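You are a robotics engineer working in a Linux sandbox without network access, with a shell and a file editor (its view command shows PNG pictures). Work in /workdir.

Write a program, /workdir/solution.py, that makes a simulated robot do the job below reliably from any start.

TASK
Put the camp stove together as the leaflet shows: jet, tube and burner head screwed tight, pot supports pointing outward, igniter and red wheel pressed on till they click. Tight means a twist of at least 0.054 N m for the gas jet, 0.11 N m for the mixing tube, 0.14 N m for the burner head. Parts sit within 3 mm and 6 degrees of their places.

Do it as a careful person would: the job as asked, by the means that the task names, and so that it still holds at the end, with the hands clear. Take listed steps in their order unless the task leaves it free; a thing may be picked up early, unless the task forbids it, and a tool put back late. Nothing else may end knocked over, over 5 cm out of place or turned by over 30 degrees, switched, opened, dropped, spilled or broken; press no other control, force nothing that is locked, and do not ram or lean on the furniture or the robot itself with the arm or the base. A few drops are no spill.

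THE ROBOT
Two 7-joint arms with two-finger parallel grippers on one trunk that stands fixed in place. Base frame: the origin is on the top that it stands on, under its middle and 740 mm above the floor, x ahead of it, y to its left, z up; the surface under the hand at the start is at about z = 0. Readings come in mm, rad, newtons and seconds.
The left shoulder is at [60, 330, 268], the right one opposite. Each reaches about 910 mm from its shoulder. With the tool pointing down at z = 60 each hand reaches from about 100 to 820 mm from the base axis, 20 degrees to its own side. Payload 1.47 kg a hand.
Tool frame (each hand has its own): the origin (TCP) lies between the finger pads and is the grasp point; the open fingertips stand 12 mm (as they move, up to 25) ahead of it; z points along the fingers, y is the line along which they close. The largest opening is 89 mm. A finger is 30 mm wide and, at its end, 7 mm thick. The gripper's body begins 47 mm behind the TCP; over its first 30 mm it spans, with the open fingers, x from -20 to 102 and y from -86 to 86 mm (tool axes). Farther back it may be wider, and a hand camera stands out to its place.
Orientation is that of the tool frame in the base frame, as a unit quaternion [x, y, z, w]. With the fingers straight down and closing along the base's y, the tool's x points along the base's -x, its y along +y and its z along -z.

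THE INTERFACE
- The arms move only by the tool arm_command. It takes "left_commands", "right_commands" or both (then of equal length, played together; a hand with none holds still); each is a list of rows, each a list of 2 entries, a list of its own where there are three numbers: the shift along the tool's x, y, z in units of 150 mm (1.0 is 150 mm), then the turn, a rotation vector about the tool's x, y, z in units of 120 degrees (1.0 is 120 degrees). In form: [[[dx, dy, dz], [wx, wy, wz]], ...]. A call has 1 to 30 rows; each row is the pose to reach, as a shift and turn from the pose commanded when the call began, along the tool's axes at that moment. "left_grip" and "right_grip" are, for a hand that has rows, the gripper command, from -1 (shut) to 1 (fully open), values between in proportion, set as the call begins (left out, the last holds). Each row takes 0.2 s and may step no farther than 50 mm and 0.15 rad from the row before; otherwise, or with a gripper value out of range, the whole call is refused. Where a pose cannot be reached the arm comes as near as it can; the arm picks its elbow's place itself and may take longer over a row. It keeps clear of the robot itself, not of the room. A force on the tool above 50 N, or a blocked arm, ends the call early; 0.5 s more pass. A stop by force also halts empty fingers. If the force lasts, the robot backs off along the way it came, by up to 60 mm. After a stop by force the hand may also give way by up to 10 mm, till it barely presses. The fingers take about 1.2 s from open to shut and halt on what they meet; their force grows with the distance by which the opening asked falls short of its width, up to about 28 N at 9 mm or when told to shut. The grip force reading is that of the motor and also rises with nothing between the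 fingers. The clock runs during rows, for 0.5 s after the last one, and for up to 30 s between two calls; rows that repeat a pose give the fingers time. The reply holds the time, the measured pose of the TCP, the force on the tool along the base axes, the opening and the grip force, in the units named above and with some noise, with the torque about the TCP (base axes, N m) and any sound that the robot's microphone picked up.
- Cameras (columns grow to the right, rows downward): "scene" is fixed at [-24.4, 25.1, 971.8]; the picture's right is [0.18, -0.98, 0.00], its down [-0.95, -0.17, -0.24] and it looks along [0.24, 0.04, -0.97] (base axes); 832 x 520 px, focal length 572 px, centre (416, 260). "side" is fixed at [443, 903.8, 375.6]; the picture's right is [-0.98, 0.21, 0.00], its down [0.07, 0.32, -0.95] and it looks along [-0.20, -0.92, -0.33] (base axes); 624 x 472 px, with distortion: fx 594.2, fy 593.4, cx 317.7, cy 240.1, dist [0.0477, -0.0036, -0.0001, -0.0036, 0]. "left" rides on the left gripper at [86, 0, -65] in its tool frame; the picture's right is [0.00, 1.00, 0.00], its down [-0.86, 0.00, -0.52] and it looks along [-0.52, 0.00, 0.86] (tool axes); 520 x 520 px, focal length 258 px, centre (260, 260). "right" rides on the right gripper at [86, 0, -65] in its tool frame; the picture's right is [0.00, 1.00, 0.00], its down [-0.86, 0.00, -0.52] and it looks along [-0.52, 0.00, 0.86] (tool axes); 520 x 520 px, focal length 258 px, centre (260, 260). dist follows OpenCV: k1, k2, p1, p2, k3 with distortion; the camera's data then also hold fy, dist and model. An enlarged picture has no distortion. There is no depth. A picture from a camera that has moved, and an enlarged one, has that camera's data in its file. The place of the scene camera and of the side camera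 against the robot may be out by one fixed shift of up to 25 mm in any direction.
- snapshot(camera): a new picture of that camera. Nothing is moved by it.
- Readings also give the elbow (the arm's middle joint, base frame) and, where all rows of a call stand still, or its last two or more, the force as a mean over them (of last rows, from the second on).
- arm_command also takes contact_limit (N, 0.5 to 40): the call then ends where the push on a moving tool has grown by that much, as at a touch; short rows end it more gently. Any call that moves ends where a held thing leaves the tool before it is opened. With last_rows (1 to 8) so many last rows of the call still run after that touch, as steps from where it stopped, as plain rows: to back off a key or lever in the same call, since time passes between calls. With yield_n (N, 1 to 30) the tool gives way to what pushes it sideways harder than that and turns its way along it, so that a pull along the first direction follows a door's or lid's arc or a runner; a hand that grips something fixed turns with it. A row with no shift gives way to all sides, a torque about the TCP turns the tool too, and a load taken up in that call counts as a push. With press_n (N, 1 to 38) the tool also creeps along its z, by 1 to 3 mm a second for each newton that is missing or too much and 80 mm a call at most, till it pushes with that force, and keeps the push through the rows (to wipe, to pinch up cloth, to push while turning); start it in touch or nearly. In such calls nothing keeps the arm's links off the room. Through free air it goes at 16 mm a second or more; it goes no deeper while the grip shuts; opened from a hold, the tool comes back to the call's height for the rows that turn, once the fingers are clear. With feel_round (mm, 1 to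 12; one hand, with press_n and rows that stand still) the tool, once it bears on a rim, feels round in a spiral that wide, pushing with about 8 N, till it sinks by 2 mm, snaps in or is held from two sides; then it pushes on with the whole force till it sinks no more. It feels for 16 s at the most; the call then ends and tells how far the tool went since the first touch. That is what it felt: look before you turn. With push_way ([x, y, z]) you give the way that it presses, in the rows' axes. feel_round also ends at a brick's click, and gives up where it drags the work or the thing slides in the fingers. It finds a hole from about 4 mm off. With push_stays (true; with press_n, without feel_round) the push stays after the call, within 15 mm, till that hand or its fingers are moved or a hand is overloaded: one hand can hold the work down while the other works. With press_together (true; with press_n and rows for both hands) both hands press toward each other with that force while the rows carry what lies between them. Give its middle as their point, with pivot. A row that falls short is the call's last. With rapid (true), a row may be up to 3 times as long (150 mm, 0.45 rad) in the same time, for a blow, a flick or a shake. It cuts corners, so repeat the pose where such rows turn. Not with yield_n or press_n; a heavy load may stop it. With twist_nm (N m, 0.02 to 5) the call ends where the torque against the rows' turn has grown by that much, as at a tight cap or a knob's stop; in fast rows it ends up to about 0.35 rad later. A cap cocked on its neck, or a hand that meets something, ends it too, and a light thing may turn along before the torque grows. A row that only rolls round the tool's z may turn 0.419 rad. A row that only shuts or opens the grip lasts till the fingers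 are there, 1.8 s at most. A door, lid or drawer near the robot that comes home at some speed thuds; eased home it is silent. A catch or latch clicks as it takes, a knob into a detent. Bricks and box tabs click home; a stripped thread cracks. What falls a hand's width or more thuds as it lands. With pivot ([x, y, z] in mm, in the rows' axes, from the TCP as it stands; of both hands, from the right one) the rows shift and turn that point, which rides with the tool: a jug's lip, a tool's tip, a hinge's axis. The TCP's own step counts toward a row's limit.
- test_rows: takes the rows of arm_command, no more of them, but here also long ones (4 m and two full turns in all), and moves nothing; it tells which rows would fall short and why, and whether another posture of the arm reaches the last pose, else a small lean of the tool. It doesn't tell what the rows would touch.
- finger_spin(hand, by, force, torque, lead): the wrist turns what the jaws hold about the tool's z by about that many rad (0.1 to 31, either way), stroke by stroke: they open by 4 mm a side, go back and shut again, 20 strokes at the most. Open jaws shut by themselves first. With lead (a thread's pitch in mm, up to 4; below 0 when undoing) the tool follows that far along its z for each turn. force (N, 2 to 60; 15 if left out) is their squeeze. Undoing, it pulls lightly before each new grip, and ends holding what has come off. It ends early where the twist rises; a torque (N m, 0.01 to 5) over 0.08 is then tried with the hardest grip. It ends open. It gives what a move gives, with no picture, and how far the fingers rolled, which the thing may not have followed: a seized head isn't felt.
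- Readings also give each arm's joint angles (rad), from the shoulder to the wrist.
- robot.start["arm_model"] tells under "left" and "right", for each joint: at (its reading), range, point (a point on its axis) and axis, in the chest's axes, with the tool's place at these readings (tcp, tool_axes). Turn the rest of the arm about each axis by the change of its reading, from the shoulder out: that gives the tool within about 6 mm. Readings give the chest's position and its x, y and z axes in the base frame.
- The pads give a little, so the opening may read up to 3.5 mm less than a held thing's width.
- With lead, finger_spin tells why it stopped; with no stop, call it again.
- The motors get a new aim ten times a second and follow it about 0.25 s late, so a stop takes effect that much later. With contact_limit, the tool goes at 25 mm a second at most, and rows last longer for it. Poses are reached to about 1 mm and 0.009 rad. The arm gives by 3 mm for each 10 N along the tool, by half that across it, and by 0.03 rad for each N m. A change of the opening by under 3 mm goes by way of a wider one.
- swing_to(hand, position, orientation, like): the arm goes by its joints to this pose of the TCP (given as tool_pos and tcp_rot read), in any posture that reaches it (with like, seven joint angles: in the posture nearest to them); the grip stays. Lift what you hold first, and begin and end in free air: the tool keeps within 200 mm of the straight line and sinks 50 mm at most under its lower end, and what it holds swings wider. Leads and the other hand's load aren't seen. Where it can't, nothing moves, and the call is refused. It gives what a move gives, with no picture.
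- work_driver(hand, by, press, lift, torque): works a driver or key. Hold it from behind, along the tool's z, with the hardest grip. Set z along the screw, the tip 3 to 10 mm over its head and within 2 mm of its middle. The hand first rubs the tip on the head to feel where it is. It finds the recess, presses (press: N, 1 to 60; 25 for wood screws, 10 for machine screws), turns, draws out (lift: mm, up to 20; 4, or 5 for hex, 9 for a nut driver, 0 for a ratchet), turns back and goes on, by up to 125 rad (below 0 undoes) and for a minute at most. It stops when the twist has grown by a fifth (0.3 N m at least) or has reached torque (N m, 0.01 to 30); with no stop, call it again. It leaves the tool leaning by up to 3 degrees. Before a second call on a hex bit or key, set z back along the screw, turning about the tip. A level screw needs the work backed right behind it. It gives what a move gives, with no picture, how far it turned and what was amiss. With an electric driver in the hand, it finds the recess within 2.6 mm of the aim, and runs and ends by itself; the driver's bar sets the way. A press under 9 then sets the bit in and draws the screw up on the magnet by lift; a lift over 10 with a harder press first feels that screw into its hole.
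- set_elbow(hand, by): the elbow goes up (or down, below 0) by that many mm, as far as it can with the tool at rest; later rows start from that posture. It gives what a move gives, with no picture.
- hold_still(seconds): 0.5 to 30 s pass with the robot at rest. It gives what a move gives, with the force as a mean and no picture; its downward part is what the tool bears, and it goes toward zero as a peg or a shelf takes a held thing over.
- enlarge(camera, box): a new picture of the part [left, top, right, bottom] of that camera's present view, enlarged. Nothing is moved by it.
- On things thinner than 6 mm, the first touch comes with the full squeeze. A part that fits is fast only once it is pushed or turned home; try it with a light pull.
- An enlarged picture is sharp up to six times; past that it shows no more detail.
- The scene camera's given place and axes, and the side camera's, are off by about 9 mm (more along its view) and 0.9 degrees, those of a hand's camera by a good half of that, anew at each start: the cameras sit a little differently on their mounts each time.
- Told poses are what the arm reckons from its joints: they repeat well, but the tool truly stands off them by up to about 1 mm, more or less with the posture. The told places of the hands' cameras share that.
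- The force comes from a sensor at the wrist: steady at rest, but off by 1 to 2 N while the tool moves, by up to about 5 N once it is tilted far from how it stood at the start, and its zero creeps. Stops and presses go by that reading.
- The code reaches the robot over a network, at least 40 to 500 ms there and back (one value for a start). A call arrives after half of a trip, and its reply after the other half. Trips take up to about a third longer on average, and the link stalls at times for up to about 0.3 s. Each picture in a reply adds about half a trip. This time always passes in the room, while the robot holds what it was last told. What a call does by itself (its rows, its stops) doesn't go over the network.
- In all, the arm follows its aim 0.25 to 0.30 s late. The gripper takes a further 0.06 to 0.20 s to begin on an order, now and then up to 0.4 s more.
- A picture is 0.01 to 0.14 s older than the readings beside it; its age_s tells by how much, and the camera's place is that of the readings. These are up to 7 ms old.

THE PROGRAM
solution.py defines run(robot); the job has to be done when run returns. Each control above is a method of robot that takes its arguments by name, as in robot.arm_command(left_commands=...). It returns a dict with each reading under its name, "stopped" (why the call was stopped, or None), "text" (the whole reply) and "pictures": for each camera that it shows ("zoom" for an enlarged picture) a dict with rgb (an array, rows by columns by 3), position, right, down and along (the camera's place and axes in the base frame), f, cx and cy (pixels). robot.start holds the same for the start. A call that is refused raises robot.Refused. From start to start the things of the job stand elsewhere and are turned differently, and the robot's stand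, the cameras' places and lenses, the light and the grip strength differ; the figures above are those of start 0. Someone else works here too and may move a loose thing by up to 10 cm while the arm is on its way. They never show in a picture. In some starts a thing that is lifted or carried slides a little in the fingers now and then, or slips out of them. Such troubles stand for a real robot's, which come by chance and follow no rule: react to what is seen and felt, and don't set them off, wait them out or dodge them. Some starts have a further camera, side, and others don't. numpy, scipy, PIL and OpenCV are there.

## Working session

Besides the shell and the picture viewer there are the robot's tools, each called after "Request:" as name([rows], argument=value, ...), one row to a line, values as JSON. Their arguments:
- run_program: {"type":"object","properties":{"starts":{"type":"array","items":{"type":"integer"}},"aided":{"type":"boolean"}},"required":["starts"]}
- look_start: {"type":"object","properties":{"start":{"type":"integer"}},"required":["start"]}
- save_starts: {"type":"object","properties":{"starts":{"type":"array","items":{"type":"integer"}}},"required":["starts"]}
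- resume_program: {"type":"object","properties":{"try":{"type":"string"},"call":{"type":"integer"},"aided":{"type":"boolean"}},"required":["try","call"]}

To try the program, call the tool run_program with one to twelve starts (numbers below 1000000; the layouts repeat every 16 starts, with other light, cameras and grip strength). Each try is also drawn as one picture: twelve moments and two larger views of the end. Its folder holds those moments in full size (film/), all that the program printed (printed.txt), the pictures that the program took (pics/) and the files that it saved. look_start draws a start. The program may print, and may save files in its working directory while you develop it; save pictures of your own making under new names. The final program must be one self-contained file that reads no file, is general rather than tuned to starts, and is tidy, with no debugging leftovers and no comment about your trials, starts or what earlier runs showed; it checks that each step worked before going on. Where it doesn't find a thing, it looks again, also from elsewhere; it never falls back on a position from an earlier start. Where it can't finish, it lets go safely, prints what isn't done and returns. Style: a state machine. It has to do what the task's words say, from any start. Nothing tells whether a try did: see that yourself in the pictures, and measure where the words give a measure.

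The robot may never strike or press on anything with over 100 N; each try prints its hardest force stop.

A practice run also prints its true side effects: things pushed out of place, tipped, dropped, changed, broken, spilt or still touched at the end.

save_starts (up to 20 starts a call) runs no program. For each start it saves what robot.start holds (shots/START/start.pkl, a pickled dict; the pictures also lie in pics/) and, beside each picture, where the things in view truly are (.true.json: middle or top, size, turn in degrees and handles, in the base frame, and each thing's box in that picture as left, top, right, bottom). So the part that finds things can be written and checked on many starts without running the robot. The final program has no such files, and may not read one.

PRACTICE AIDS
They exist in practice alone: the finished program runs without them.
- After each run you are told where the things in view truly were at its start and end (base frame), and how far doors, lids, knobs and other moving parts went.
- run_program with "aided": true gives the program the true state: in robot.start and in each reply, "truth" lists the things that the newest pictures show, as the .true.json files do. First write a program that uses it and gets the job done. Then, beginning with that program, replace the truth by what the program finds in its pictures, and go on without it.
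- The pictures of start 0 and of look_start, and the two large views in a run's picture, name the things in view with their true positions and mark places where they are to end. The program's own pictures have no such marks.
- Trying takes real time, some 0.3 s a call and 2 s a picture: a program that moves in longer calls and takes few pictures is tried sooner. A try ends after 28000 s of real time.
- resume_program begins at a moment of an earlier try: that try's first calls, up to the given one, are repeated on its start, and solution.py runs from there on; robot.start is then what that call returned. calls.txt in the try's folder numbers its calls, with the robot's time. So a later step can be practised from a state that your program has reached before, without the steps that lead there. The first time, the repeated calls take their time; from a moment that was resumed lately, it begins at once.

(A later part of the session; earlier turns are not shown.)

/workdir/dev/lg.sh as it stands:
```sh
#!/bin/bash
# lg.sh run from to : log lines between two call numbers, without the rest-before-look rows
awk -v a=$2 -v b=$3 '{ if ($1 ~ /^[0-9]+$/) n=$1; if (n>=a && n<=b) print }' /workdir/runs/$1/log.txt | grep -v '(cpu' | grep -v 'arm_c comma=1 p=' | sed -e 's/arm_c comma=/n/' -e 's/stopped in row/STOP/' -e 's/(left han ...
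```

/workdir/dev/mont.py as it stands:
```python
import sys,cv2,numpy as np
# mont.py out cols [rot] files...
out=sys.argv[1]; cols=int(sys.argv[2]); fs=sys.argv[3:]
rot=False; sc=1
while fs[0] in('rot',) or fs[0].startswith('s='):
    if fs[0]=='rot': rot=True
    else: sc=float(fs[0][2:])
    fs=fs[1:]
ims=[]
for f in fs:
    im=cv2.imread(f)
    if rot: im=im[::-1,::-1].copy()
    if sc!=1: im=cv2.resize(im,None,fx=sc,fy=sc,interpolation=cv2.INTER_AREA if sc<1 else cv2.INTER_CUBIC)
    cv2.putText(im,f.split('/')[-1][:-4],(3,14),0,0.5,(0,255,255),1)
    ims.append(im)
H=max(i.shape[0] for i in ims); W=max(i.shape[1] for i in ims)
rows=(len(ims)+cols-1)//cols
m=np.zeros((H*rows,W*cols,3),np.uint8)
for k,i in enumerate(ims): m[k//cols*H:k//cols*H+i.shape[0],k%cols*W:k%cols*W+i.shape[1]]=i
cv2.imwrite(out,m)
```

```bash
cd /workdir; for s in 11 15; do echo "#### $s"; bash dev/lg.sh 027_start$s 45 90 170 | head -50; done; ls runs/027_start{3,7,11,15,4}/ov_*
```

```text
#### 11
 45 t=68 r n3 p=[195.7 -119.6 249.9] yaw=-96 tilt=1.8 F=[0.1 -0.2 -0.4] Tz=-0.010 w=2.7 j7=150 j3=2 
 46 t=69 r n4 grip=-0.55 p=[205. -90.1 250. ] yaw=-95 tilt=1.8 F=[-0.1 -0.3 0.2] Tz=-0.020 w=20.1 j7=151 j3=4 ['heard: thud']
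 48 t=72 r n1 grip=1.0 p=[204.9 -90.4 249.8] yaw=-95 tilt=1.9 F=[-0.2 -0.2 0.2] Tz=-0.010 w=88.7 j7=151 j3=4 
 [50] seen: slotted rest [267. -131.3] ERR=[-1. -3.3 -0.2]; peg block [340.7 -37.2] ERR=[0.7 0.8 -0.5]; pot support [184. -107.1] ERR=[1.1 0.4 5. ] | missing: []
== NEXT pot support effort=1
== APPROACH pot support effort=2
 pick pot support right cost=7.7 p=[338.8 -136.7 107.4] r=339 roll=-130 lean=2
 51 t=80 r swing p=[338.9 -138.1 199.7] yaw=-95 tilt=1.9 F=[0. -0.1 0.4] Tz=0.010 w=88.7 j7=127 j3=2 
 52 t=81 r n1 grip=1.0 p=[338.6 -138.2 199.7] yaw=-95 tilt=1.8 F=[-0.3 0.2 0.2] Tz=0.000 w=88.7 j7=127 j3=2 
 [54] seen: peg block [340.4 -37.3] ERR=[0.4 0.7 -0.5]; pot support [184.1 -107.1] ERR=[0.2 1.4 -0.2] | missing: []
PRINT the slotted rest isn't where it was
== NEXT pot support effort=3
== APPROACH pot support effort=4
 pick pot support right cost=6.1 p=[171.1 -120.3 31.7] r=237 roll=-17 lean=8
 55 t=88 r swing p=[168.6 -122.6 200. ] yaw=45 tilt=7.7 F=[-0.2 0.2 0.2] Tz=-0.020 w=88.7 j7=51 j3=-32 
 56 t=88 r n1 grip=1.0 p=[168.9 -122.6 200.2] yaw=45 tilt=7.7 F=[-0.1 0.1 0.4] Tz=-0.010 w=88.7 j7=51 j3=-32 
 [58] seen: pot support [184.9 -107.6] ERR=[0.6 0.9 -2.2] | missing: ['slotted rest']
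== AIM pot support effort=5
 pick pot support right cost=3.2 p=[172.3 -120.2 28.6] r=238 roll=-17 lean=5
 59 t=100 r n4 grip=-0.37 p=[169.8 -122.9 56.7] yaw=45 tilt=5.3 F=[-0.2 -0.1 0.4] Tz=0.000 w=28.4 j7=56 j3=-58 
 pick pot support right cost=3.1 p=[175.9 -115.3 32. ] r=244 roll=-17 lean=4
== GRASP pot support effort=6
 64 t=107 r n2 conta=5 p=[174. -115.3 41.1] yaw=45 tilt=3.2 F=[-0.6 1. 2.9] Tz=0.010 w=29.9 j7=58 j3=-62 STOP 2 touch
PRINT grasp: the fingers met something on the way to the pot support
== RECOVER pot support effort=7
 65 t=109 r n8 p=[172.7 -115.8 199.5] yaw=45 tilt=3.0 F=[-0.2 0. 0.1] Tz=-0.020 w=28.4 j7=51 j3=-36 
== NEXT pot support effort=8
== APPROACH pot support effort=9
 pick pot support left cost=17.5 p=[175.9 -115.3 32. ] r=460 roll=120 lean=4
 66 t=112 r swing p=[294.8 -279.6 479.9] yaw=102 tilt=0.2 F=[-0.3 -0.2 0.3] Tz=0.000 w=28.4 j7=-90 j3=0 
 67 t=118 l swing p=[173.5 -115.3 200.2] yaw=45 tilt=3.9 F=[0.1 0.2 0.1] Tz=0.000 w=88.7 j7=125 j3=11 
 68 t=118 l n1 grip=1.0 p=[173.9 -115.2 200.4] yaw=45 tilt=3.9 F=[0.1 0.4 -0.1] Tz=-0.010 w=88.7 j7=125 j3=11 
 [70] seen: | missing: ['slotted rest']
PRINT the pot support isn't where it was
== NEXT pot support effort=10
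== SEARCH pot support effort=11
 71 t=132 l swing p=[298. 361.1 480.2] yaw=-83 tilt=0.3 F=[0.8 0.1 0.1] Tz=-0.010 w=88.7 j7=-91 j3=1 
 [72] seen: slotted rest [257.7 -107.7]; pot support [153.8 -227.8] ERR=[23.1 -45.5 -0.1] | missing: []
== NEXT pot support effort=12
== APPROACH pot support effort=13
 pick pot support right cost=12.6 p=[329.6 -111.8 107.4] r=347 roll=47 lean=2
 73 t=153 r swing p=[329.5 -112.9 199.5] yaw=86 tilt=1.7 F=[-0.1 -0.1 0.1] Tz=0.000 w=28.4 j7=-49 j3=1 
 74 t=155 r n1 grip=1.0 p=[329.4 -113.1 200.1] yaw=86 tilt=1.9 F=[-0.3 0. 0.3] Tz=0.000 w=88.7 j7=-49 j3=1 
 [76] seen: slotted rest [259.8 -111. ] ERR=[3.8 -0. -0.2]; peg block [340.2 -38.5] ERR=[0.2 -0.5 -0.5] | missing: []
== AIM pot support effort=14
 pick pot support right cost=6.7 p=[331.6 -116.3 107.4] r=346 roll=47 lean=2
 78 t=159 r n2 grip=-0.48 p=[331.2 -117.4 147. ] yaw=85 tilt=2.0 F=[-0.2 0.2 0.3] Tz=0.010 w=23.1 j7=-49 j3=1 
 [80] fit slotted rest q=0.88 p=[255.9 -110.3 0. ] yaw=-95.2 tilt=0.0 moved=[-3.9 0.8 0. ] ERR=[-0.1 0.7 -0.2]
 [82] fit pot support q=0.35 p=[326.6 -107.1 10. ] yaw=-95.4 tilt=2.0 moved=[-1.8 0.2 0. ] ERR=[0.2 -0. -1. ]
== APPROACH pot support effort=15
#### 15
 45 t=64 r n5 p=[216.8 -233. 137.1] yaw=-87 tilt=8.2 F=[-0.7 0. -0.3] Tz=0.000 w=3.1 j7=148 j3=-25 
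 46 t=65 r n3 p=[216.8 -233.2 250.1] yaw=-86 tilt=8.1 F=[-0.5 0.4 -0.1] Tz=0.000 w=3.1 j7=146 j3=-17 
 47 t=66 r n4 grip=-0.55 p=[225.8 -204.8 250.1] yaw=-86 tilt=8.1 F=[-0.5 0.4 0.2] Tz=0.010 w=19.9 j7=148 j3=-17 ['heard: thud']
 49 t=69 r n1 grip=1.0 p=[225.8 -204.3 249.7] yaw=-86 tilt=8.1 F=[-0.5 -0.2 0. ] Tz=0.010 w=88.5 j7=148 j3=-17 
 [51] seen: slotted rest [289. -238.7] ERR=[-1. -4.7 -0.2]; peg block [339.3 -87.7] ERR=[-0.7 0.3 -0.5]; air collar [219.7 -69.4] ERR=[-0.3 0.6 -0.7]; pot support [202.4 
== NEXT pot support effort=1
== APPROACH pot support effort=2
 pick pot support right cost=8.5 p=[264.9 -239.1 107.4] r=224 roll=-110 lean=2
 52 t=75 r n2 p=[265.2 -240.4 249.7] yaw=-86 tilt=2.1 F=[-0.5 0. 0.1] Tz=-0.010 w=88.5 j7=138 j3=-29 
 53 t=76 r n2 grip=1.0 p=[264.7 -240.3 200.3] yaw=-86 tilt=2.1 F=[-0.9 0.2 -0.2] Tz=-0.010 w=88.5 j7=138 j3=-33 
 [55] seen: slotted rest [288.8 -237. ] ERR=[-1.2 -3. -0.2]; pot support [200.5 -230.3] ERR=[0.5 0.9 -0.2] | missing: []
== AIM pot support effort=3
 pick pot support right cost=8.2 p=[264.7 -237.3 107.4] r=225 roll=-111 lean=2
 56 t=82 r n2 grip=-0.48 p=[264.9 -238.7 146.9] yaw=-86 tilt=2.2 F=[-0.5 0. 0.2] Tz=0.000 w=22.2 j7=138 j3=-39 
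 [58] fit slotted rest q=0.80 p=[289.1 -234.2 0. ] yaw=-86.2 tilt=0.0 moved=[0.3 2.9 0. ] ERR=[-0.9 -0.2 -0.2]
 [60] fit pot support q=0.79 p=[265.4 -226.2 10. ] yaw=-86.6 tilt=1.9 moved=[0.9 0.1 -0. ] ERR=[-0.3 -0.2 -1. ]
 pick pot support right cost=8.1 p=[265.3 -234.5 107.4] r=226 roll=-112 lean=2
== GRASP pot support effort=4
 62 t=87 r n3 conta=8 p=[265. -234.6 107.4] yaw=-87 tilt=2.1 F=[-0.7 -0.1 0.2] Tz=-0.010 w=22.2 j7=139 j3=-44 
 63 t=88 r n1 grip=-1.0 p=[264.9 -234.6 107.3] yaw=-87 tilt=2.1 F=[-1. 0.2 0.2] Tz=0.000 w=2.7 j7=139 j3=-44 
 64 t=90 r n5 p=[265.2 -234.3 137.2] yaw=-87 tilt=2.1 F=[-0.8 -0.1 -0.2] Tz=-0.010 w=2.7 j7=139 j3=-40 
== CARRY pot support effort=5
 65 t=91 r n3 p=[264.9 -234.7 252.6] yaw=-87 tilt=2.0 F=[-0.3 0. -0.2] Tz=-0.010 w=2.7 j7=139 j3=-28 
 66 t=94 r swing p=[344.6 98.7 252.5] yaw=45 tilt=0.3 F=[-0.1 0.2 0. ] Tz=0.000 w=2.7 j7=11 j3=-3 
 67 t=95 r n3 p=[344.7 99. 150.3] yaw=46 tilt=0.2 F=[-0.3 -0.2 -0.1] Tz=0.000 w=2.7 j7=10 j3=-2 
 [69] fit stove base q=0.89 p=[302.1 55.8 0.4] yaw=-179.5 tilt=0.1 moved=[-0.2 -0.1 0.4] ERR=[-0.2 -0.3 1.7]
== LOWER pot support effort=6
 71 t=98 r n2 p=[343.7 98.7 151.5] yaw=46 tilt=0.3 F=[-0.8 -0.2 -0.2] Tz=-0.010 w=2.7 j7=10 j3=-2 
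 72 t=99 r n2 p=[343.7 98.7 151.5] yaw=46 tilt=0.3 F=[-0.7 -0.4 -0.4] Tz=-0.010 w=2.7 j7=10 j3=-2 
 73 t=105 r n23 conta=4 p=[344.6 98.9 109.6] yaw=46 tilt=0.3 F=[-0.5 -0.1 0.7] Tz=0.000 w=2.7 j7=10 j3=-1 STOP 23 touch
 74 t=106 r n1 grip=-0.75 p=[343.9 98.9 109.6] yaw=46 tilt=0.3 F=[-0.1 -0.2 0.3] Tz=0.000 w=10.9 j7=10 j3=-1 
== CHECK pot support effort=7
 75 t=108 r n3 p=[344.2 98.5 149.6] yaw=46 tilt=0.3 F=[-0.5 0. 0.2] Tz=-0.010 w=10.9 j7=11 j3=-1 
 76 t=110 r n7 grip=1.0 p=[340.9 95. 149.7] yaw=-3 tilt=0.3 F=[-0.2 0.2 0.5] Tz=-0.020 w=88.9 j7=59 j3=-5 
 [78] fit stove base q=0.81 p=[302.5 56.1 0.1] yaw=-179.5 tilt=0.1 moved=[0.4 0.3 0.1] ERR=[0.2 -0. 1.4]
 [80] fit pot support q=0.94 p=[339.5 94.8 11.5] yaw=45.8 tilt=0.9 moved=[-1.5 -0.6 -0.5] ERR=[-1.1 -0.4 -1.3]
PRINT pot support: -0.5 mm high, 1.6 mm aside, leaning by 0.8 degrees
== NEXT pot support effort=1
== APPROACH pot support effort=2
 pick pot support right cost=9.3 p=[360.8 -228.1 107.4] r=318 roll=75 lean=2
 82 t=117 r swing p=[360.5 -229.6 199.9] yaw=94 tilt=2.0 F=[-0.8 -0.4 0.3] Tz=-0.010 w=88.9 j7=-78 j3=-1 
 83 t=118 r n1 grip=1.0 p=[360.8 -229.6 200.2] yaw=94 tilt=2.0 F=[-0.6 0.3 0.4] Tz=-0.010 w=88.9 j7=-78 j3=-1 
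 [85] seen: slotted rest [292.1 -234. ] ERR=[2.1 -0. -0.2]; pot support [194.6 -233.8] ERR=[-7.1 18.6 -2.4] | missing: []
== AIM pot support effort=3
 pick pot support right cost=6.8 p=[363.8 -227.9 107.4] r=321 roll=75 lean=2
 87 t=125 r n2 grip=-0.48 p=[363.3 -229.3 147.1] yaw=94 tilt=1.8 F=[-0.4 -0.3 0.2] Tz=0.000 w=23.8 j7=-78 j3=-1 
 [89] fit slotted rest q=0.90 p=[289.1 -234. 0. ] yaw=-86.2 tilt=0.0 moved=[-3. 0.1 0. ] ERR=[-0.9 0. -0.2]
 [91] fit pot support q=0.73 p=[359.7 -219.7 10. ] yaw=-86.2 tilt=1.9 moved=[-0.6 -0. -0. ] ERR=[-1.4 0.3 -1. ]
 pick pot support right cost=6.8 p=[360.7 -227.9 107.4] r=318 roll=75 lean=2
== GRASP pot support effort=4
runs/027_start11/ov_003_table.jpg
runs/027_start11/ov_009_base.jpg
runs/027_start11/ov_012_base.jpg
runs/027_start11/ov_015_base.jpg
runs/027_start11/ov_023_base.jpg
runs/027_start11/ov_026_base.jpg
runs/027_start11/ov_029_base.jpg
runs/027_start11/ov_034_table.jpg
runs/027_start11/ov_038_rest.jpg
runs/027_start11/ov_040_support.jpg
runs/027_start11/ov_050_table.jpg
runs/027_start11/ov_054_table.jpg
runs/027_start11/ov_058_table.jpg
runs/027_start11/ov_070_table.jpg
runs/027_start11/ov_072_table.jpg
runs/027_start11/ov_076_table.jpg
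runs/027_start11/ov_080_rest.jpg
runs/027_start11/ov_082_support.jpg
runs/027_start11/ov_087_table.jpg
runs/027_start11/ov_091_table.jpg
runs/027_start11/ov_103_table.jpg
runs/027_start11/ov_105_table.jpg
runs/027_start11/ov_109_table.jpg
runs/027_start11/ov_113_rest.jpg
runs/027_start11/ov_115_support.jpg
runs/027_start11/ov_126_base.jpg
runs/027_start11/ov_133_base.jpg
runs/027_start11/ov_135_support.jpg
runs/027_start11/ov_140_table.jpg
runs/027_start11/ov_143_rest.jpg
runs/027_start11/ov_145_support.jpg
runs/027_start11/ov_154_base.jpg
runs/027_start11/ov_158_base.jpg
runs/027_start11/ov_167_base.jpg
runs/027_start11/ov_169_support.jpg
runs/027_start11/ov_174_table.jpg
runs/027_start11/ov_178_rest.jpg
runs/027_start11/ov_180_support.jpg
runs/027_start11/ov_189_base.jpg
runs/027_start11/ov_193_base.jpg
runs/027_start11/ov_200_base.jpg
runs/027_start11/ov_202_support.jpg
runs/027_start15/ov_003_table.jpg
runs/027_start15/ov_009_base.jpg
runs/027_start15/ov_012_base.jpg
runs/027_start15/ov_015_base.jpg
runs/027_start15/ov_023_base.jpg
runs/027_start15/ov_026_base.jpg
runs/027_start15/ov_029_base.jpg
runs/027_start15/ov_034_table.jpg
runs/027_start15/ov_038_rest.jpg
runs/027_start15/ov_040_support.jpg
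runs/027_start15/ov_051_table.jpg
runs/027_start15/ov_055_table.jpg
runs/027_start15/ov_058_rest.jpg
runs/027_start15/ov_060_support.jpg
runs/027_start15/ov_069_base.jpg
runs/027_start15/ov_078_base.jpg
runs/027_start15/ov_080_support.jpg
runs/027_start15/ov_085_table.jpg
runs/027_start15/ov_089_rest.jpg
runs/027_start15/ov_091_support.jpg
runs/027_start15/ov_100_base.jpg
runs/027_start15/ov_104_base.jpg
runs/027_start15/ov_113_base.jpg
runs/027_start15/ov_115_support.jpg
runs/027_start15/ov_120_table.jpg
runs/027_start15/ov_123_rest.jpg
runs/027_start15/ov_125_support.jpg
runs/027_start15/ov_134_base.jpg
runs/027_start15/ov_138_base.jpg
runs/027_start15/ov_147_base.jpg
runs/027_start15/ov_149_support.jpg
runs/027_start3/ov_003_table.jpg
runs/027_start3/ov_009_base.jpg
runs/027_start3/ov_012_base.jpg
runs/027_start3/ov_015_base.jpg
runs/027_start3/ov_023_base.jpg
runs/027_start3/ov_026_base.jpg
runs/027_start3/ov_029_base.jpg
runs/027_start3/ov_034_table.jpg
runs/027_start3/ov_037_rest.jpg
runs/027_start3/ov_039_support.jpg
runs/027_start3/ov_051_table.jpg
runs/027_start4/ov_003_table.jpg
runs/027_start4/ov_009_base.jpg
runs/027_start4/ov_012_base.jpg
runs/027_start4/ov_015_base.jpg
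runs/027_start4/ov_023_base.jpg
runs/027_start4/ov_026_base.jpg
runs/027_start4/ov_029_base.jpg
runs/027_start4/ov_034_table.jpg
runs/027_start4/ov_037_rest.jpg
runs/027_start4/ov_039_support.jpg
runs/027_start4/ov_049_table.jpg
runs/027_start4/ov_053_table.jpg
runs/027_start4/ov_056_rest.jpg
runs/027_start4/ov_058_support.jpg
runs/027_start4/ov_062_table.jpg
runs/027_start4/ov_065_rest.jpg
runs/027_start4/ov_067_support.jpg
runs/027_start4/ov_072_table.jpg
runs/027_start4/ov_076_rest.jpg
runs/027_start4/ov_078_support.jpg
runs/027_start4/ov_088_table.jpg
runs/027_start4/ov_092_rest.jpg
runs/027_start4/ov_094_support.jpg
runs/027_start4/ov_102_table.jpg
runs/027_start4/ov_105_rest.jpg
runs/027_start4/ov_107_support.jpg
runs/027_start4/ov_111_table.jpg
runs/027_start4/ov_116_table.jpg
runs/027_start4/ov_130_table.jpg
runs/027_start4/ov_133_rest.jpg
runs/027_start4/ov_135_support.jpg
runs/027_start4/ov_146_base.jpg
runs/027_start4/ov_153_base.jpg
runs/027_start4/ov_155_support.jpg
runs/027_start4/ov_160_table.jpg
runs/027_start4/ov_164_rest.jpg
runs/027_start4/ov_166_support.jpg
runs/027_start4/ov_177_base.jpg
runs/027_start4/ov_181_base.jpg
runs/027_start4/ov_188_base.jpg
runs/027_start4/ov_190_support.jpg
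runs/027_start4/ov_195_table.jpg
runs/027_start4/ov_198_rest.jpg
runs/027_start4/ov_200_support.jpg
runs/027_start4/ov_204_table.jpg
runs/027_start4/ov_207_rest.jpg
runs/027_start4/ov_209_support.jpg
runs/027_start4/ov_214_table.jpg
runs/027_start4/ov_218_rest.jpg
runs/027_start4/ov_220_support.jpg
runs/027_start4/ov_224_table.jpg
runs/027_start4/ov_228_rest.jpg
runs/027_start4/ov_230_support.jpg
runs/027_start4/ov_241_base.jpg
runs/027_start4/ov_245_base.jpg
runs/027_start4/ov_252_base.jpg
runs/027_start4/ov_254_support.jpg
runs/027_start7/ov_003_table.jpg
runs/027_start7/ov_009_base.jpg
runs/027_start7/ov_012_base.jpg
runs/027_start7/ov_015_base.jpg
runs/027_start7/ov_023_base.jpg
runs/027_start7/ov_026_base.jpg
runs/027_start7/ov_029_base.jpg
runs/027_start7/ov_034_table.jpg
runs/027_start7/ov_037_rest.jpg
runs/027_start7/ov_039_support.jpg
runs/027_start7/ov_051_table.jpg
runs/027_start7/ov_053_table.jpg
```

```bash
cd /workdir; python3 dev/mont.py /tmp/m.png 2 s=0.7 runs/027_start3/ov_051_table.jpg runs/027_start7/ov_051_table.jpg runs/027_start7/ov_053_table.jpg runs/027_start11/ov_054_table.jpg; for s in 15; do echo "#### $s"; bash dev/lg.sh 027_start$s 140 190 170 | grep -v ' t=' | head -30; done;  bash dev/lg.sh 027_start11 196 260 170 | grep -v ' t=' | head -20; bash dev/lg.sh 027_start5 180 192 200
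```

```text
#### 15
== CHECK pot support effort=7
 [147] fit stove base q=0.85 p=[302.3 55.8 -0. ] yaw=-179.5 tilt=0.2 moved=[-0.3 -0. -0. ] ERR=[0. -0.3 1.3]
 [149] fit pot support q=0.88 p=[340.9 17. 12.2] yaw=-44.7 tilt=3.6 moved=[-0.6 -0.2 0.3] ERR=[-1. -1.2 -1.2]
PRINT pot support: 0.3 mm high, 0.7 mm aside, leaning by 3.5 degrees
== NEXT pot support effort=1
== APPROACH pot support effort=2
PRINT approach: no grip on the pot support is within reach
== RECOVER pot support effort=13
== NEXT pot support effort=14
== APPROACH pot support effort=15
PRINT approach: no grip on the pot support is within reach
== RECOVER pot support effort=26
== NEXT pot support effort=27
== APPROACH pot support effort=28
PRINT approach: no grip on the pot support is within reach
== RECOVER pot support effort=39
== NEXT pot support effort=40
== APPROACH pot support effort=41
PRINT approach: no grip on the pot support is within reach
== RECOVER pot support effort=52
== NEXT pot support effort=53
== APPROACH pot support effort=54
PRINT approach: no grip on the pot support is within reach
PRINT Not done: pot support
== CHECK pot support effort=7
 [200] fit stove base q=0.91 p=[262.7 105.8 0. ] yaw=-173.7 tilt=0.1 moved=[-0.6 -0.4 0. ] ERR=[0.5 0.1 1.3]
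 [202] fit pot support q=0.92 p=[304.7 71.2 12.1] yaw=-39.5 tilt=3.7 moved=[-0.8 -0.1 0.1] ERR=[-0.5 -0.4 -1.3]
PRINT pot support: 0.1 mm high, 0.8 mm aside, leaning by 3.7 degrees
== NEXT pot support effort=1
== APPROACH pot support effort=2
PRINT approach: no grip on the pot support is within reach
== RECOVER pot support effort=13
== NEXT pot support effort=14
== APPROACH pot support effort=15
PRINT approach: no grip on the pot support is within reach
== RECOVER pot support effort=26
== NEXT pot support effort=27
== APPROACH pot support effort=28
PRINT approach: no grip on the pot support is within reach
== RECOVER pot support effort=39
== NEXT pot support effort=40
== APPROACH pot support effort=41
PRINT approach: no grip on the pot support is within reach
== RECOVER pot support effort=52
 pick pot support right cost=60.1 p=[226. -169.2 31.8] r=231 roll=145 lean=4
== GRASP pot support effort=9
 182 t=296 r n1 grip=-0.55 p=[214. -179.2 60. ] yaw=-149 tilt=1.0 F=[0. 0. -0.2] Tz=0.000 w=19.6 j7=-154 j3=-24 
 183 t=297 r n4 p=[226.9 -169.8 45.2] yaw=-171 tilt=4.2 F=[-0.8 -2. 3.4] Tz=0.030 w=21.2 j7=-138 j3=-24 
 184 t=298 r n2 p=[225.8 -170.3 44.1] yaw=-171 tilt=4.1 F=[0.1 -1.1 1.4] Tz=-0.010 w=20.3 j7=-138 j3=-24 
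 185 t=299 r n2 conta=5 p=[225.1 -169.9 42.2] yaw=-171 tilt=4.1 F=[0. 0. -0.2] Tz=-0.010 w=19.6 j7=-138 j3=-24 STOP 2 touch
PRINT grasp: the fingers met something on the way to the pot support
== RECOVER pot support effort=10
 186 t=302 r n8 p=[225.1 -170.4 199.8] yaw=-171 tilt=4.2 F=[-0.2 0.3 -0.2] Tz=-0.010 w=19.6 j7=-136 j3=-16 
== NEXT pot support effort=11
== APPROACH pot support effort=12
 pick pot support right cost=79.7 p=[194.4 -174. 31.8] r=206 roll=-41 lean=4
 187 t=307 r swing p=[196. -176.5 200.1] yaw=8 tilt=3.7 F=[-0.1 0.1 -0.1] Tz=-0.020 w=19.6 j7=51 j3=-15 stopped the arm was blocked (forearm on something outside); the commanded po 
PRINT approach: stopped the arm was blocked (forearm on something outside); the commanded pose is now the measured one
== RECOVER pot support effort=13
== NEXT pot support effort=14
== APPROACH pot support effort=15
 pick pot support right cost=102.9 p=[226. -169.2 31.8] r=231 roll=145 lean=4
 189 t=313 r swing p=[226.3 -171.1 199.9] yaw=-171 tilt=3.9 F=[0. 0.1 -0.2] Tz=0.000 w=19.6 j7=-148 j3=-1 
 190 t=315 r n1 grip=1.0 p=[226.4 -171. 200.1] yaw=-171 tilt=3.9 F=[0. 0.1 -0.2] Tz=-0.010 w=88.7 j7=-148 j3=-1 
 [192] seen: slotted rest [292. -120.7] ERR=[0. -4.7 -0.2]; pot support [253.8 -85.1] ERR=[0.3 1. -0.5] | missing: ['air collar', 'mixing tube']
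== AIM pot support effort=16
 pick pot support right cost=17.2 p=[253.5 -76.2 32. ] r=319 roll=35 lean=2
```

View /tmp/m.png

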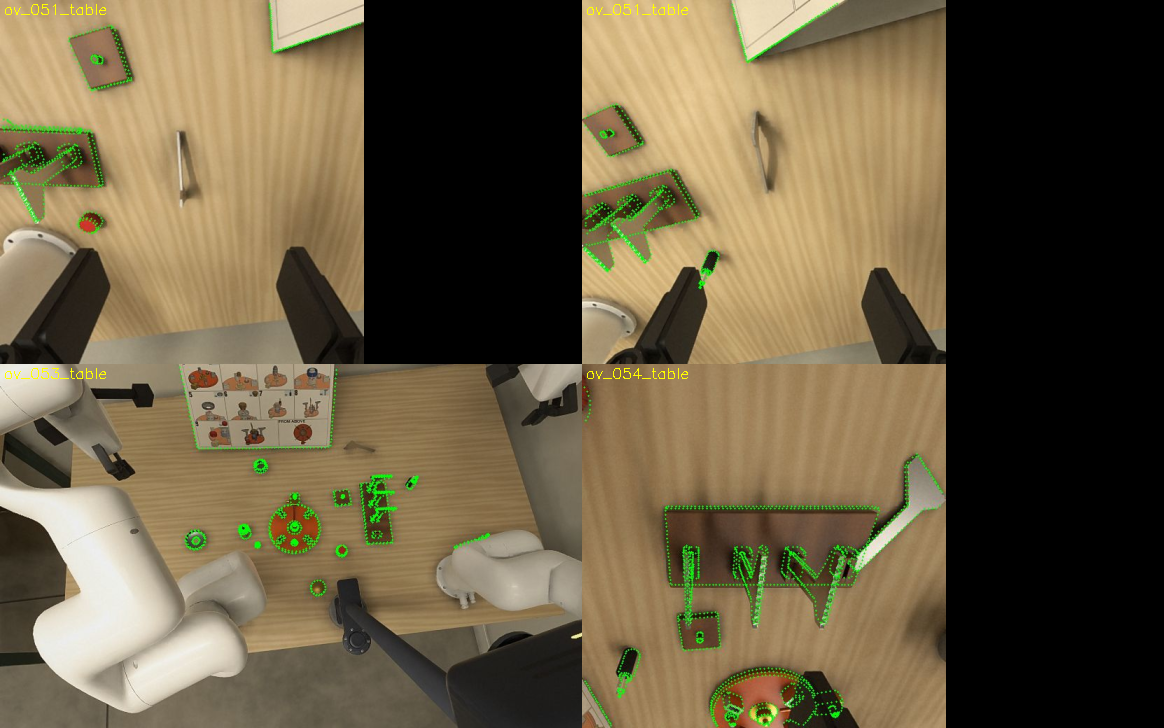

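```bash
cd /workdir; cat src/c_vision.py; cat dev/t_drop.py; cat dev/w.py dev/env.py; ls runs/027_start3/pics | tail
```

```text
# ---------------------------------------------------------------- fitting a shape to the edges in a picture

WORK_AREA = (np.array([300.0, 0.0, 0.0]), 680)


class View:
    def __init__(self, rgb, camera, f, cx, cy):
        self.rgb, self.camera, self.f = rgb, camera, f
        self.centre = np.array([cx, cy]) - 0.5
        self.size = np.array(rgb.shape[1::-1])
        self.explained, self.covered = np.zeros((2, *rgb.shape[:2]), np.uint8)

    @staticmethod
    def of(picture, camera=None):
        axes = Rotation.from_matrix(np.c_[picture["right"], picture["down"], picture["along"]]).as_matrix()
        return View(np.asarray(picture["rgb"]), camera or Pose(picture["position"], axes),
                    picture["f"], picture["cx"], picture["cy"])

    @cached_property
    def tone(self):
        return cv2.GaussianBlur(np.sqrt(self.rgb.astype(np.float32) / 255), (0, 0), 0.9)

    @cached_property
    def slopes(self):
        return [cv2.Sobel(self.tone, cv2.CV_32F, dx, 1 - dx) / 8 for dx in (1, 0)]

    @cached_property
    def colour(self):
        """The picture's colours relative to the wooden table's, which takes out the light and the colour cast."""
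        red, green, blue = cv2.split(np.log(cv2.GaussianBlur(self.rgb.astype(np.float32), (0, 0), 0.7) + 6))
        colour = np.dstack([red - green, green - blue, green])
        rows, columns = np.mgrid[0:self.size[1]:4, 0:self.size[0]:4].reshape(2, -1)
        some = colour[rows, columns]
        rays = np.c_[np.c_[columns, rows] - self.centre, np.full(len(rows), self.f)] @ self.camera.R.T
        spots = self.camera.p + rays * self.camera.p[2] / np.maximum(-rays[:, 2:], 1e-3)
        wooden = (np.abs(some[:, 0] - 0.16) < 0.16) & (np.abs(some[:, 1] - 0.36) < 0.22) & (some[:, 2] > 4.2)
        weights = (wooden + 1e-6) / (1 + (np.linalg.norm(spots - WORK_AREA[0], axis=1) / 300) ** 6)
        return colour - [weighted_median(channel, weights) for channel in some.T]

    @cached_property
    def bare(self):
        return self.likeness((0, 0, -0.1), (0.07, 0.12, 0.8))

    def likeness(self, colour, slack):
        return np.exp(-np.sum(((self.colour - colour) / slack) ** 2, -1) ** 2 / 2).astype(np.float32)

    def explain(self, points, margin=0.0, flat=False):
        """Marks the part of the picture that a known thing takes up; on a flat one a dropped part may yet lie."""
        points = points[(points - self.camera.p) @ self.camera.axis > 10]
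        if len(points):
            hull = cv2.convexHull(self.project(points).clip(-1e4, 1e4).astype(np.int32))
            marks = [(self.explained, margin), (self.covered, margin + 0.025 * np.ptp(points, axis=0).max())]
            for mask, rim in marks[:1] if flat else marks:
                cv2.fillConvexPoly(mask, hull, 1)
                cv2.polylines(mask, [hull], True, 1, 3 + int(min(2 * rim * self.scale(points.mean(0)), 200)))

    def shrunk(self, factor):
        size = np.round(self.size * factor).astype(int)
        factor = size[0] / self.size[0]
        rgb = cv2.resize(self.rgb, tuple(size), interpolation=cv2.INTER_AREA)
        return View(rgb, self.camera, self.f * factor, *((self.centre + 0.5) * factor))

    def project(self, points):
        local = (np.asarray(points, float) - self.camera.p) @ self.camera.R
        return self.centre + self.f * local[..., :2] / np.maximum(local[..., 2:], 1e-3)

    def scale(self, point):
        return self.f / max((point - self.camera.p) @ self.camera.axis, 1.0)

    def along_sight(self, pose, middle, rise):
        """The pose raised by so much along the line of sight through a thing's middle."""
        sight = pose(middle) - self.camera.p
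        return pose.moved(sight * rise / sight[2])

    def contains(self, pixels, margin=0):
        return np.all((pixels > margin) & (pixels < self.size - 1 - margin), -1)

    def read(self, image, points, outside=0.0):
        """The values of a one-channel image at points in the room."""
        pixels = self.project(points)
        return np.where(self.contains(pixels), sample(image, pixels), outside)


def weighted_median(values, weights):
    order = values.argsort()
    return values[order[np.searchsorted(weights[order].cumsum(), weights.sum() / 2)]]


def sample(image, pixels):
    flat = pixels.reshape(-1, pixels.shape[-2], 2).astype(np.float32)
    out = cv2.remap(image, flat, None, cv2.INTER_LINEAR, borderMode=cv2.BORDER_REPLICATE)
    return out.reshape(pixels.shape[:-1] + image.shape[2:])


def outline(solids, pose, view, blockers=(), gap=7.0):
    """Points and directions of the edges that show; blockers are (solids, pose) of what may stand before them."""
    eye = pose.inverse()(view.camera.p)
    edges = [solid.edges(eye, gap / min(view.scale(pose.p), 20)) for solid in solids]
    points, tangents = (np.vstack(column) for column in zip(*edges))
    keep = view.contains(view.project(pose(points)), 3)
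    points, tangents = points[keep], tangents[keep]
    for others, place in [(solids, pose), *blockers]:
        back = place.inverse()
        for solid in others:
            keep = ~solid.hides((back @ pose)(points), back(view.camera.p))
            points, tangents = points[keep], tangents[keep]
    return points, tangents


def edge_normals(view, pose, points, tangents):
    pixels = view.project(pose(points))
    along = unit(view.project(pose(points + 0.1 * tangents)) - pixels)
    return pixels, along, np.c_[-along[:, 1], along[:, 0]]


def nearest_edges(view, pixels, along, normals, reach):
    steps = np.arange(-reach - 1, reach + 2)
    line = pixels[:, None] + steps[:, None] * normals[:, None]
    profile = sum(sample(view.tone, line + k * along[:, None]) for k in (-2, 0, 2)) / 3
    slope = np.linalg.norm(profile[:, 2:] - profile[:, :-2], axis=2) / 2
    before, here, after = slope[:, :-2], slope[:, 1:-1], slope[:, 2:]
    peaks = np.where((here >= before) & (here > after), here, 0)
    steps = steps[2:-2]
    best = (np.minimum(peaks, 0.03) * np.exp(-0.5 * (steps / (0.6 * reach)) ** 2)).argmax(1)
    a, b, c, peak = (values[np.arange(len(best)), best] for values in (before, here, after, peaks))
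    offset = steps[best] + np.clip(0.5 * (a - c) / np.minimum(a - 2 * b + c, -1e-9), -0.5, 0.5)
    return offset, np.clip((peak - 0.003) / 0.007, 0, 1)


def refine(solids, pose, view, spread, blockers=(), reaches=(8, 6, 4, 3, 3)):
    """Moves the pose onto the edges, within the spread of each of its six freedoms; gives the share that matches."""
    spread = np.array(spread, float)
    free = np.flatnonzero(spread)
    start, quality = pose, 0.0
    for reach in reaches:
        points, tangents = outline(solids, pose, view, blockers)
        if len(points) < 8:
            return pose, 0.0
        pixels, along, normals = edge_normals(view, pose, points, tangents)
        offsets, weights = nearest_edges(view, pixels, along, normals, reach)
        nudged = [view.project((pose @ Pose.step(np.eye(6)[k] * 1e-4))(points)) for k in free]
        rows = np.stack([np.sum((u - pixels) * normals, 1) / 1e-4 for u in nudged], 1)
        stiffness = 9 / spread[free] ** 2
        drift = (start.inverse() @ pose).vector()[free]
        step = np.zeros(6)
        for _ in range(8):
            weight = weights / (1 + ((offsets - rows @ step[free]) / max(0.7, reach / 4)) ** 2)
            step[free] = np.linalg.solve(rows.T @ (rows * weight[:, None]) + np.diag(stiffness),
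                                         rows.T @ (weight * offsets) - stiffness * drift)
        pose = pose @ Pose.step(step)
        quality = float(np.mean(weights * (np.abs(offsets - rows @ step[free]) < 1.2)))
    return pose, quality


def edge_score(view, pixels, normals):
    gx, gy = (sample(slope, pixels) for slope in view.slopes)
    across = np.linalg.norm(gx * normals[..., :1] + gy * normals[..., 1:], axis=-1)
    along = np.linalg.norm(gy * normals[..., :1] - gx * normals[..., 1:], axis=-1)
    return (np.tanh((across - along).clip(0) / 0.025) * view.contains(pixels)).mean(-1)


def search(solids, poses, view, shifts, blockers=(), keep=3):
    """The best few of the poses, each tried at all of the shifts."""
    found = []
    for pose in poses:
        points, tangents = outline(solids, pose, view, blockers, gap=4.0)
        if len(points) < 8:
            continue
        pick = np.linspace(0, len(points) - 1, min(len(points), 250)).astype(int)
        _, _, normals = edge_normals(view, pose, points[pick], tangents[pick])
        score = edge_score(view, view.project(pose(points[pick]) + shifts[:, None]), normals)
        for _ in range(keep):
            k = score.argmax()
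            found.append((score[k], pose.moved(shifts[k])))
            score[np.linalg.norm(shifts - shifts[k], axis=1) < 1.5] = -1
    return [pose for _, pose in sorted(found, key=lambda item: -item[0])[:keep]]


def locate(solids, poses, view, radius, spread, blockers=(), along=((1, 0, 0), (0, 1, 0)), steps=16):
    """The pose and quality of the best fit within a radius, along the given ways, of one of the poses."""
    step = max(0.35, radius / steps)
    grid = np.stack(np.meshgrid(*[ticks(-radius, radius, step)] * len(along)), -1).reshape(-1, len(along))
    shifts = grid[np.linalg.norm(grid, axis=1) <= radius] @ np.array(along)
    coarse = view.shrunk(np.clip(1.3 / (step * view.scale(poses[0].p)), 0.1, 1.0))
    fits = []
    for pose in search(solids, poses, coarse, shifts, blockers):
        pose, _ = refine(solids, pose, coarse, spread, blockers, (4, 3, 3))
        fits.append(refine(solids, pose, view, spread, blockers))
    return max(fits, key=lambda fit: fit[1], default=(poses[0], 0.0))


exec(open('/workdir/dev/w.py').read())
KIND={k.name:k for k in ORDER}; ims=[]
for s in map(int,sys.argv[1:]):
    arms,tb=truthworld(s)
    scene=load(sorted(glob.glob(f'runs/022_start{s}/pics/*_scene.png'))[1])
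    for r in json.load(open(f'runs/022_start{s}/drops.json')):
        t=r['truth']; kind=KIND[t['name']]
        if kind is SUPPORT:
            for x in tb.things:
                if x.kind is SUPPORT: x.put(None)
        part=[x for x in tb.things if x.kind is kind][0]; part.lose(); c=np.array(t['centre']); o=f"{s} {kind.name[-6:]:6} z{c[2]:.0f} tilt {t['tilt']:3}"
        for k,l in enumerate(r['looks']):
            t0=time.time(); v=View(cv2.imread(f"runs/022_start{s}/{l['name']}.png")[...,::-1].copy(),Pose.step(np.array(l['camera'])),l['f'],*l['c'])
            arm=arms[l['side']=='right']; setpose(arm,Pose.step(np.array(l['tool'])))
            if k==0:
                for th in tb.things:
                    if th.known and th is not part and th.on is None: tb.explain_thing(th,v)
                tb.explain_robot(v); f=sightings(v,kind,(c*(1,1,0),150)) if kind.patch else []; g=sightings_of_fallen(v,kind,(c*(1,1,0),150))
                o+=' | up '+' '.join(f'{x.score:.2f}@{span(x.pose.p-c):.0f}' for x in f)+' | any '+' '.join(f'{x.score:.2f}@{span(x.pose(kind.middle)-c):.0f}/{angle_between(x.pose.axis,UP)/DEG:.0f}' for x in g)
            else:
                part.put(Pose(c)); pose,q=fit_fallen(v,kind,c+(3,-3,0),9,tb.blockers(arm,part)); pose=tb.settled(part,pose,v); part.put(pose)
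                o+=f' | close q={q:.2f} err={pose(kind.middle)-c} tilt={angle_between(pose.axis,UP)/DEG:.0f}'
                ims.append(cv2.resize(draw(v,[(kind.solids,pose,())]),(200,200),interpolation=cv2.INTER_AREA))
                pk=Planner(tb).best_pick([part],arm); o+=' NOPICK' if pk is None else f' pick {pk.cost:.0f} lean {lean_of(pk.tool)/DEG:.0f}'
                setpose(arm,arm.parking)
                if pk and part.fallen and kind is not SUPPORT:
                    a=pk.arm; setpose(a,pk.tool); a.readings[a.side+'_gripper_width']=pk.width; part.put(pk.tool.inverse()@part.pose,a)
                    tg=Planner(tb).best_seat(part,a,part.place) or Planner(tb).best_stopover(part,a,scene)
                    o+=' NOSPOT' if not tg else f' w={pk.width:.0f} -> cost {tg.cost:.0f} at {tg.pose.p} tilt {angle_between(tg.pose.axis,UP)/DEG:.0f} lean {lean_of(tg.pose@part.place.inverse())/DEG:.0f} {"base" if tg.holder else ""}'
                    part.put(pose); setpose(a,a.parking)
        print(o,'%.1fs'%(time.time()-t0),flush=True)
exec(open('/workdir/dev/env.py').read())
class Fake:
    def __init__(s,st): s.start=pickle.load(open(f'/workdir/shots/{st}/start.pkl','rb'))
def setpose(a,P): a.readings[a.side+'_tool_pos']=P.p; a.readings[a.side+'_tcp_rot']=Rotation.from_matrix(P.R).as_quat(); a.aim=P
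def world(s,parked=True):
    r=Fake(s); rd=dict(r.start); arms=[Arm(r,h,rd) for h in('left','right')]
    if parked:
        for a in arms: setpose(a,a.parking)
    return arms,Table(arms)
def truthworld(s):
    arms,tb=world(s); t=T(s)
    for th in tb.things:
        if th.on is None: th.place=true_pose(t[th.kind.name][0])
    return arms,tb
import sys,json,pickle,glob,os,time
sys.path.insert(0,'/workdir/dev'); from truth import things
exec(''.join(open(f).read() for f in sorted(glob.glob('/workdir/src/*.py'))))
np.set_printoptions(precision=2,suppress=True,linewidth=200)
def load(f):
    f=f.replace('.png',''); j=json.load(open(f+'.json')); j['rgb']=cv2.imread(f+'.png')[...,::-1].copy(); return View.of(j)
def T(s):
    o={}
    for t in things(s%16): o.setdefault(t['name'],[]).append(t)
    return o
def true_pose(t):
    c=np.array(t['centre'],float); a=math.radians(t['yaw'])
    if t['name']=='stove base': a-=math.pi/2; c=c-15.3*heading(a)
    if t['name']=='gas jet': a-=math.pi/2
    return Pose.flat(c[0],c[1],0,a)
def draw(v,items,name=None,scale=1):
    im=cv2.resize(np.clip(v.rgb[...,::-1]*1.1,0,255).astype(np.uint8),None,fx=scale,fy=scale)
    for solids,pose,bl in items:
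        for u in v.project(pose(outline(solids,pose,v,bl,3/scale)[0])): im[int(round((u[1]+.5)*scale-.5)),int(round((u[0]+.5)*scale-.5))]=(0,255,0)
    if name: cv2.imwrite(name,im)
    return im
STARTS=[1,2,3,4,5,6,7,9,11,13,14,15]
035_zoom.json
035_zoom.png
041_zoom.json
041_zoom.png
044_zoom.json
044_zoom.png
047_zoom.json
047_zoom.png
061_zoom.json
061_zoom.png
```

```bash
cd /workdir; bash dev/lg.sh 027_start4 45 300 170 | grep -v ' t=' | grep -E 'PRINT|pick|seen' | cut -c1-200
```

```text
 [49] seen: slotted rest [174. -124.1] ERR=[0. 0.9 -0.2]; pot support [170.7 -112.6] ERR=[-28. 4.6 -41.7] | missing: []
 pick pot support right cost=7.8 p=[150.2 -121.1 107.4] r=227 roll=19 lean=2
 [53] seen: slotted rest [174.3 -124.2] ERR=[0.3 0.8 -0.2]; peg block [290.4 -37.5] ERR=[0.4 0.5 -0.5]; pot support [157.7 -124.9] ERR=[4.8 -46.8 -33.4] | missing: []
 pick pot support right cost=7.7 p=[150.5 -121.3 107.4] r=227 roll=19 lean=2
 pick pot support right cost=11.2 p=[150.9 -117.2 107.1] r=231 roll=19 lean=8
 [62] seen: slotted rest [174.3 -123. ] ERR=[0.3 2. -0.2]; peg block [290.3 -37.4] ERR=[0.3 0.6 -0.5]; pot support [219.1 -170.7] ERR=[-23.3 -55.6 -51.2] | missing: []
 pick pot support right cost=11.0 p=[150.9 -115.4 107.1] r=233 roll=18 lean=8
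 pick pot support right cost=15.9 p=[150.5 -121.5 107.4] r=227 roll=-161 lean=2
 [72] seen: slotted rest [174. -128.6] ERR=[-0. -3.6 -0.2]; peg block [290.3 -36.6] ERR=[0.3 1.4 -0.5]; pot support [166.5 -36.8] ERR=[9.1 43.6 -24.4] | missing: []
 pick pot support right cost=13.3 p=[150.1 -125.7 107.4] r=223 roll=-160 lean=2
 pick pot support right cost=12.7 p=[153.7 -121.2 107.4] r=229 roll=-161 lean=2
PRINT grasp: the fingers didn't shut on the pot support
 pick pot support right cost=18.9 p=[154.1 -116.9 107.1] r=233 roll=-161 lean=8
 [88] seen: slotted rest [178.3 -126.5] ERR=[-0.7 -1.5 -0.2]; peg block [290.4 -37. ] ERR=[0.4 1. -0.5]; pot support [168.5 -43.7] ERR=[7.9 35.6 -33.5] | missing: []
 pick pot support right cost=19.0 p=[158.5 -118.7 107.1] r=233 roll=-162 lean=8
 pick pot support right cost=18.7 p=[158.1 -117.7 107.1] r=234 roll=-160 lean=8
PRINT grasp: the fingers met something on the way to the pot support
 pick pot support left cost=25.1 p=[157.8 -122. 107.3] r=462 roll=-17 lean=2
 [102] seen: slotted rest [179. -126.1] ERR=[-0. -1.1 -0.2]; peg block [290.4 -39.2] ERR=[0.4 -1.2 -0.5]; pot support [127.4 -96. ] ERR=[0.6 -1.3 0.5] | missing: []
 pick pot support left cost=19.1 p=[158.4 -123.2 107.3] r=464 roll=-17 lean=2
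 pick pot support left cost=20.0 p=[158.8 -119.2 107.1] r=460 roll=-17 lean=8
 [111] seen: peg block [290.6 -39.1] ERR=[0.6 -1.1 -0.5]; pot support [126.9 -94.9] ERR=[0.1 -0.2 -0.6] | missing: []
PRINT the slotted rest isn't where it was
 pick pot support right cost=11.8 p=[133. -109.9 32. ] r=232 roll=42 lean=1
 [116] seen: slotted rest [179. -124.7] ERR=[-0. 0.3 -0.2]; pot support [174.7 -113.6] ERR=[-7.2 20.3 -0.1] | missing: []
 pick pot support right cost=89.3 p=[95.2 -116.8 29.1] r=216 roll=95 lean=1
 pick pot support right cost=17.9 p=[74.3 -105.1 30.9] r=225 roll=88 lean=2
 pick pot support right cost=17.9 p=[74.3 -105.1 30.9] r=225 roll=88 lean=2
PRINT aim: no grip on the pot support is within reach
 pick pot support right cost=21.6 p=[159.1 -111.8 105.5] r=240 roll=20 lean=22
 [130] seen: slotted rest [179.1 -124.9] ERR=[0.1 0.1 -0.2]; peg block [290.4 -37.5] ERR=[0.4 0.5 -0.5]; pot support [177.3 -93.4] ERR=[-4.5 40.1 0. ] | missing: []
 pick pot support right cost=19.9 p=[159.3 -112.1 105.5] r=239 roll=20 lean=22
 pick pot support right cost=20.0 p=[161.4 -112.1 105.5] r=240 roll=21 lean=22
PRINT pot support: -0.0 mm high, 0.0 mm aside, leaning by 2.1 degrees
 pick pot support right cost=8.9 p=[203.1 -125.2 107.4] r=250 roll=31 lean=2
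 [160] seen: slotted rest [184.6 -125.5] ERR=[-0.4 0.5 -0.2]; peg block [289.8 -37.5] ERR=[-0.2 0.5 -0.5]; pot support [131.7 -93.4] ERR=[0.5 1.7 2. ] | missing: []
 pick pot support right cost=6.9 p=[208.6 -126.1 107.4] r=252 roll=32 lean=2
 pick pot support right cost=7.0 p=[209.1 -126.1 107.4] r=253 roll=32 lean=2
PRINT pot support: 0.2 mm high, 1.1 mm aside, leaning by 3.3 degrees
 pick pot support right cost=6.4 p=[256.2 -129.8 107.4] r=280 roll=40 lean=2
 [195] seen: slotted rest [184.3 -125.4] ERR=[-0.7 0.6 -0.2]; peg block [289.6 -37.5] ERR=[-0.4 0.5 -0.5]; pot support [151. -173.] ERR=[3. 13.9 0.1] | missing: []
 pick pot support right cost=5.6 p=[256.2 -130. 107.4] r=280 roll=40 lean=2
 pick pot support right cost=9.2 p=[256.1 -134.3 106.9] r=277 roll=40 lean=12
 [204] seen: slotted rest [184.5 -125.8] ERR=[-0.5 0.2 -0.2]; peg block [289.5 -37.7] ERR=[-0.5 0.3 -0.5]; pot support [133. -95.] ERR=[0.7 0.7 0.7] | missing: []
 pick pot support right cost=9.0 p=[256. -134.6 106.9] r=277 roll=40 lean=12
 pick pot support right cost=9.2 p=[256.6 -130.2 107.4] r=280 roll=-140 lean=2
 [214] seen: slotted rest [189.4 -125.8] ERR=[4.4 0.2 -0.2]; peg block [289.8 -37.2] ERR=[-0.2 0.8 -0.5]; pot support [132. -94.5] ERR=[-0.2 1.2 -0.1] | missing: []
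 pick pot support right cost=6.2 p=[261.3 -130.4 107.4] r=283 roll=-139 lean=2
 pick pot support right cost=9.5 p=[256. -134. 106.9] r=277 roll=-140 lean=12
 [224] seen: slotted rest [187.6 -125.9] ERR=[2.6 0.1 -0.2]; peg block [289.7 -37.1] ERR=[-0.3 0.9 -0.5]; pot support [132.1 -94.3] ERR=[-0.2 1.5 0.2] | missing: []
 pick pot support right cost=9.4 p=[259.1 -134.9 106.9] r=279 roll=-139 lean=12
 pick pot support right cost=9.4 p=[253.7 -133.8 106.8] r=276 roll=-139 lean=12
PRINT pot support: -0.2 mm high, 1.0 mm aside, leaning by 2.4 degrees
PRINT approach: no grip on the pot support is within reach
PRINT approach: no grip on the pot support is within reach
PRINT approach: no grip on the pot support is within reach
PRINT approach: no grip on the pot support is within reach
PRINT approach: no grip on the pot support is within reach
PRINT Not done: pot support
```

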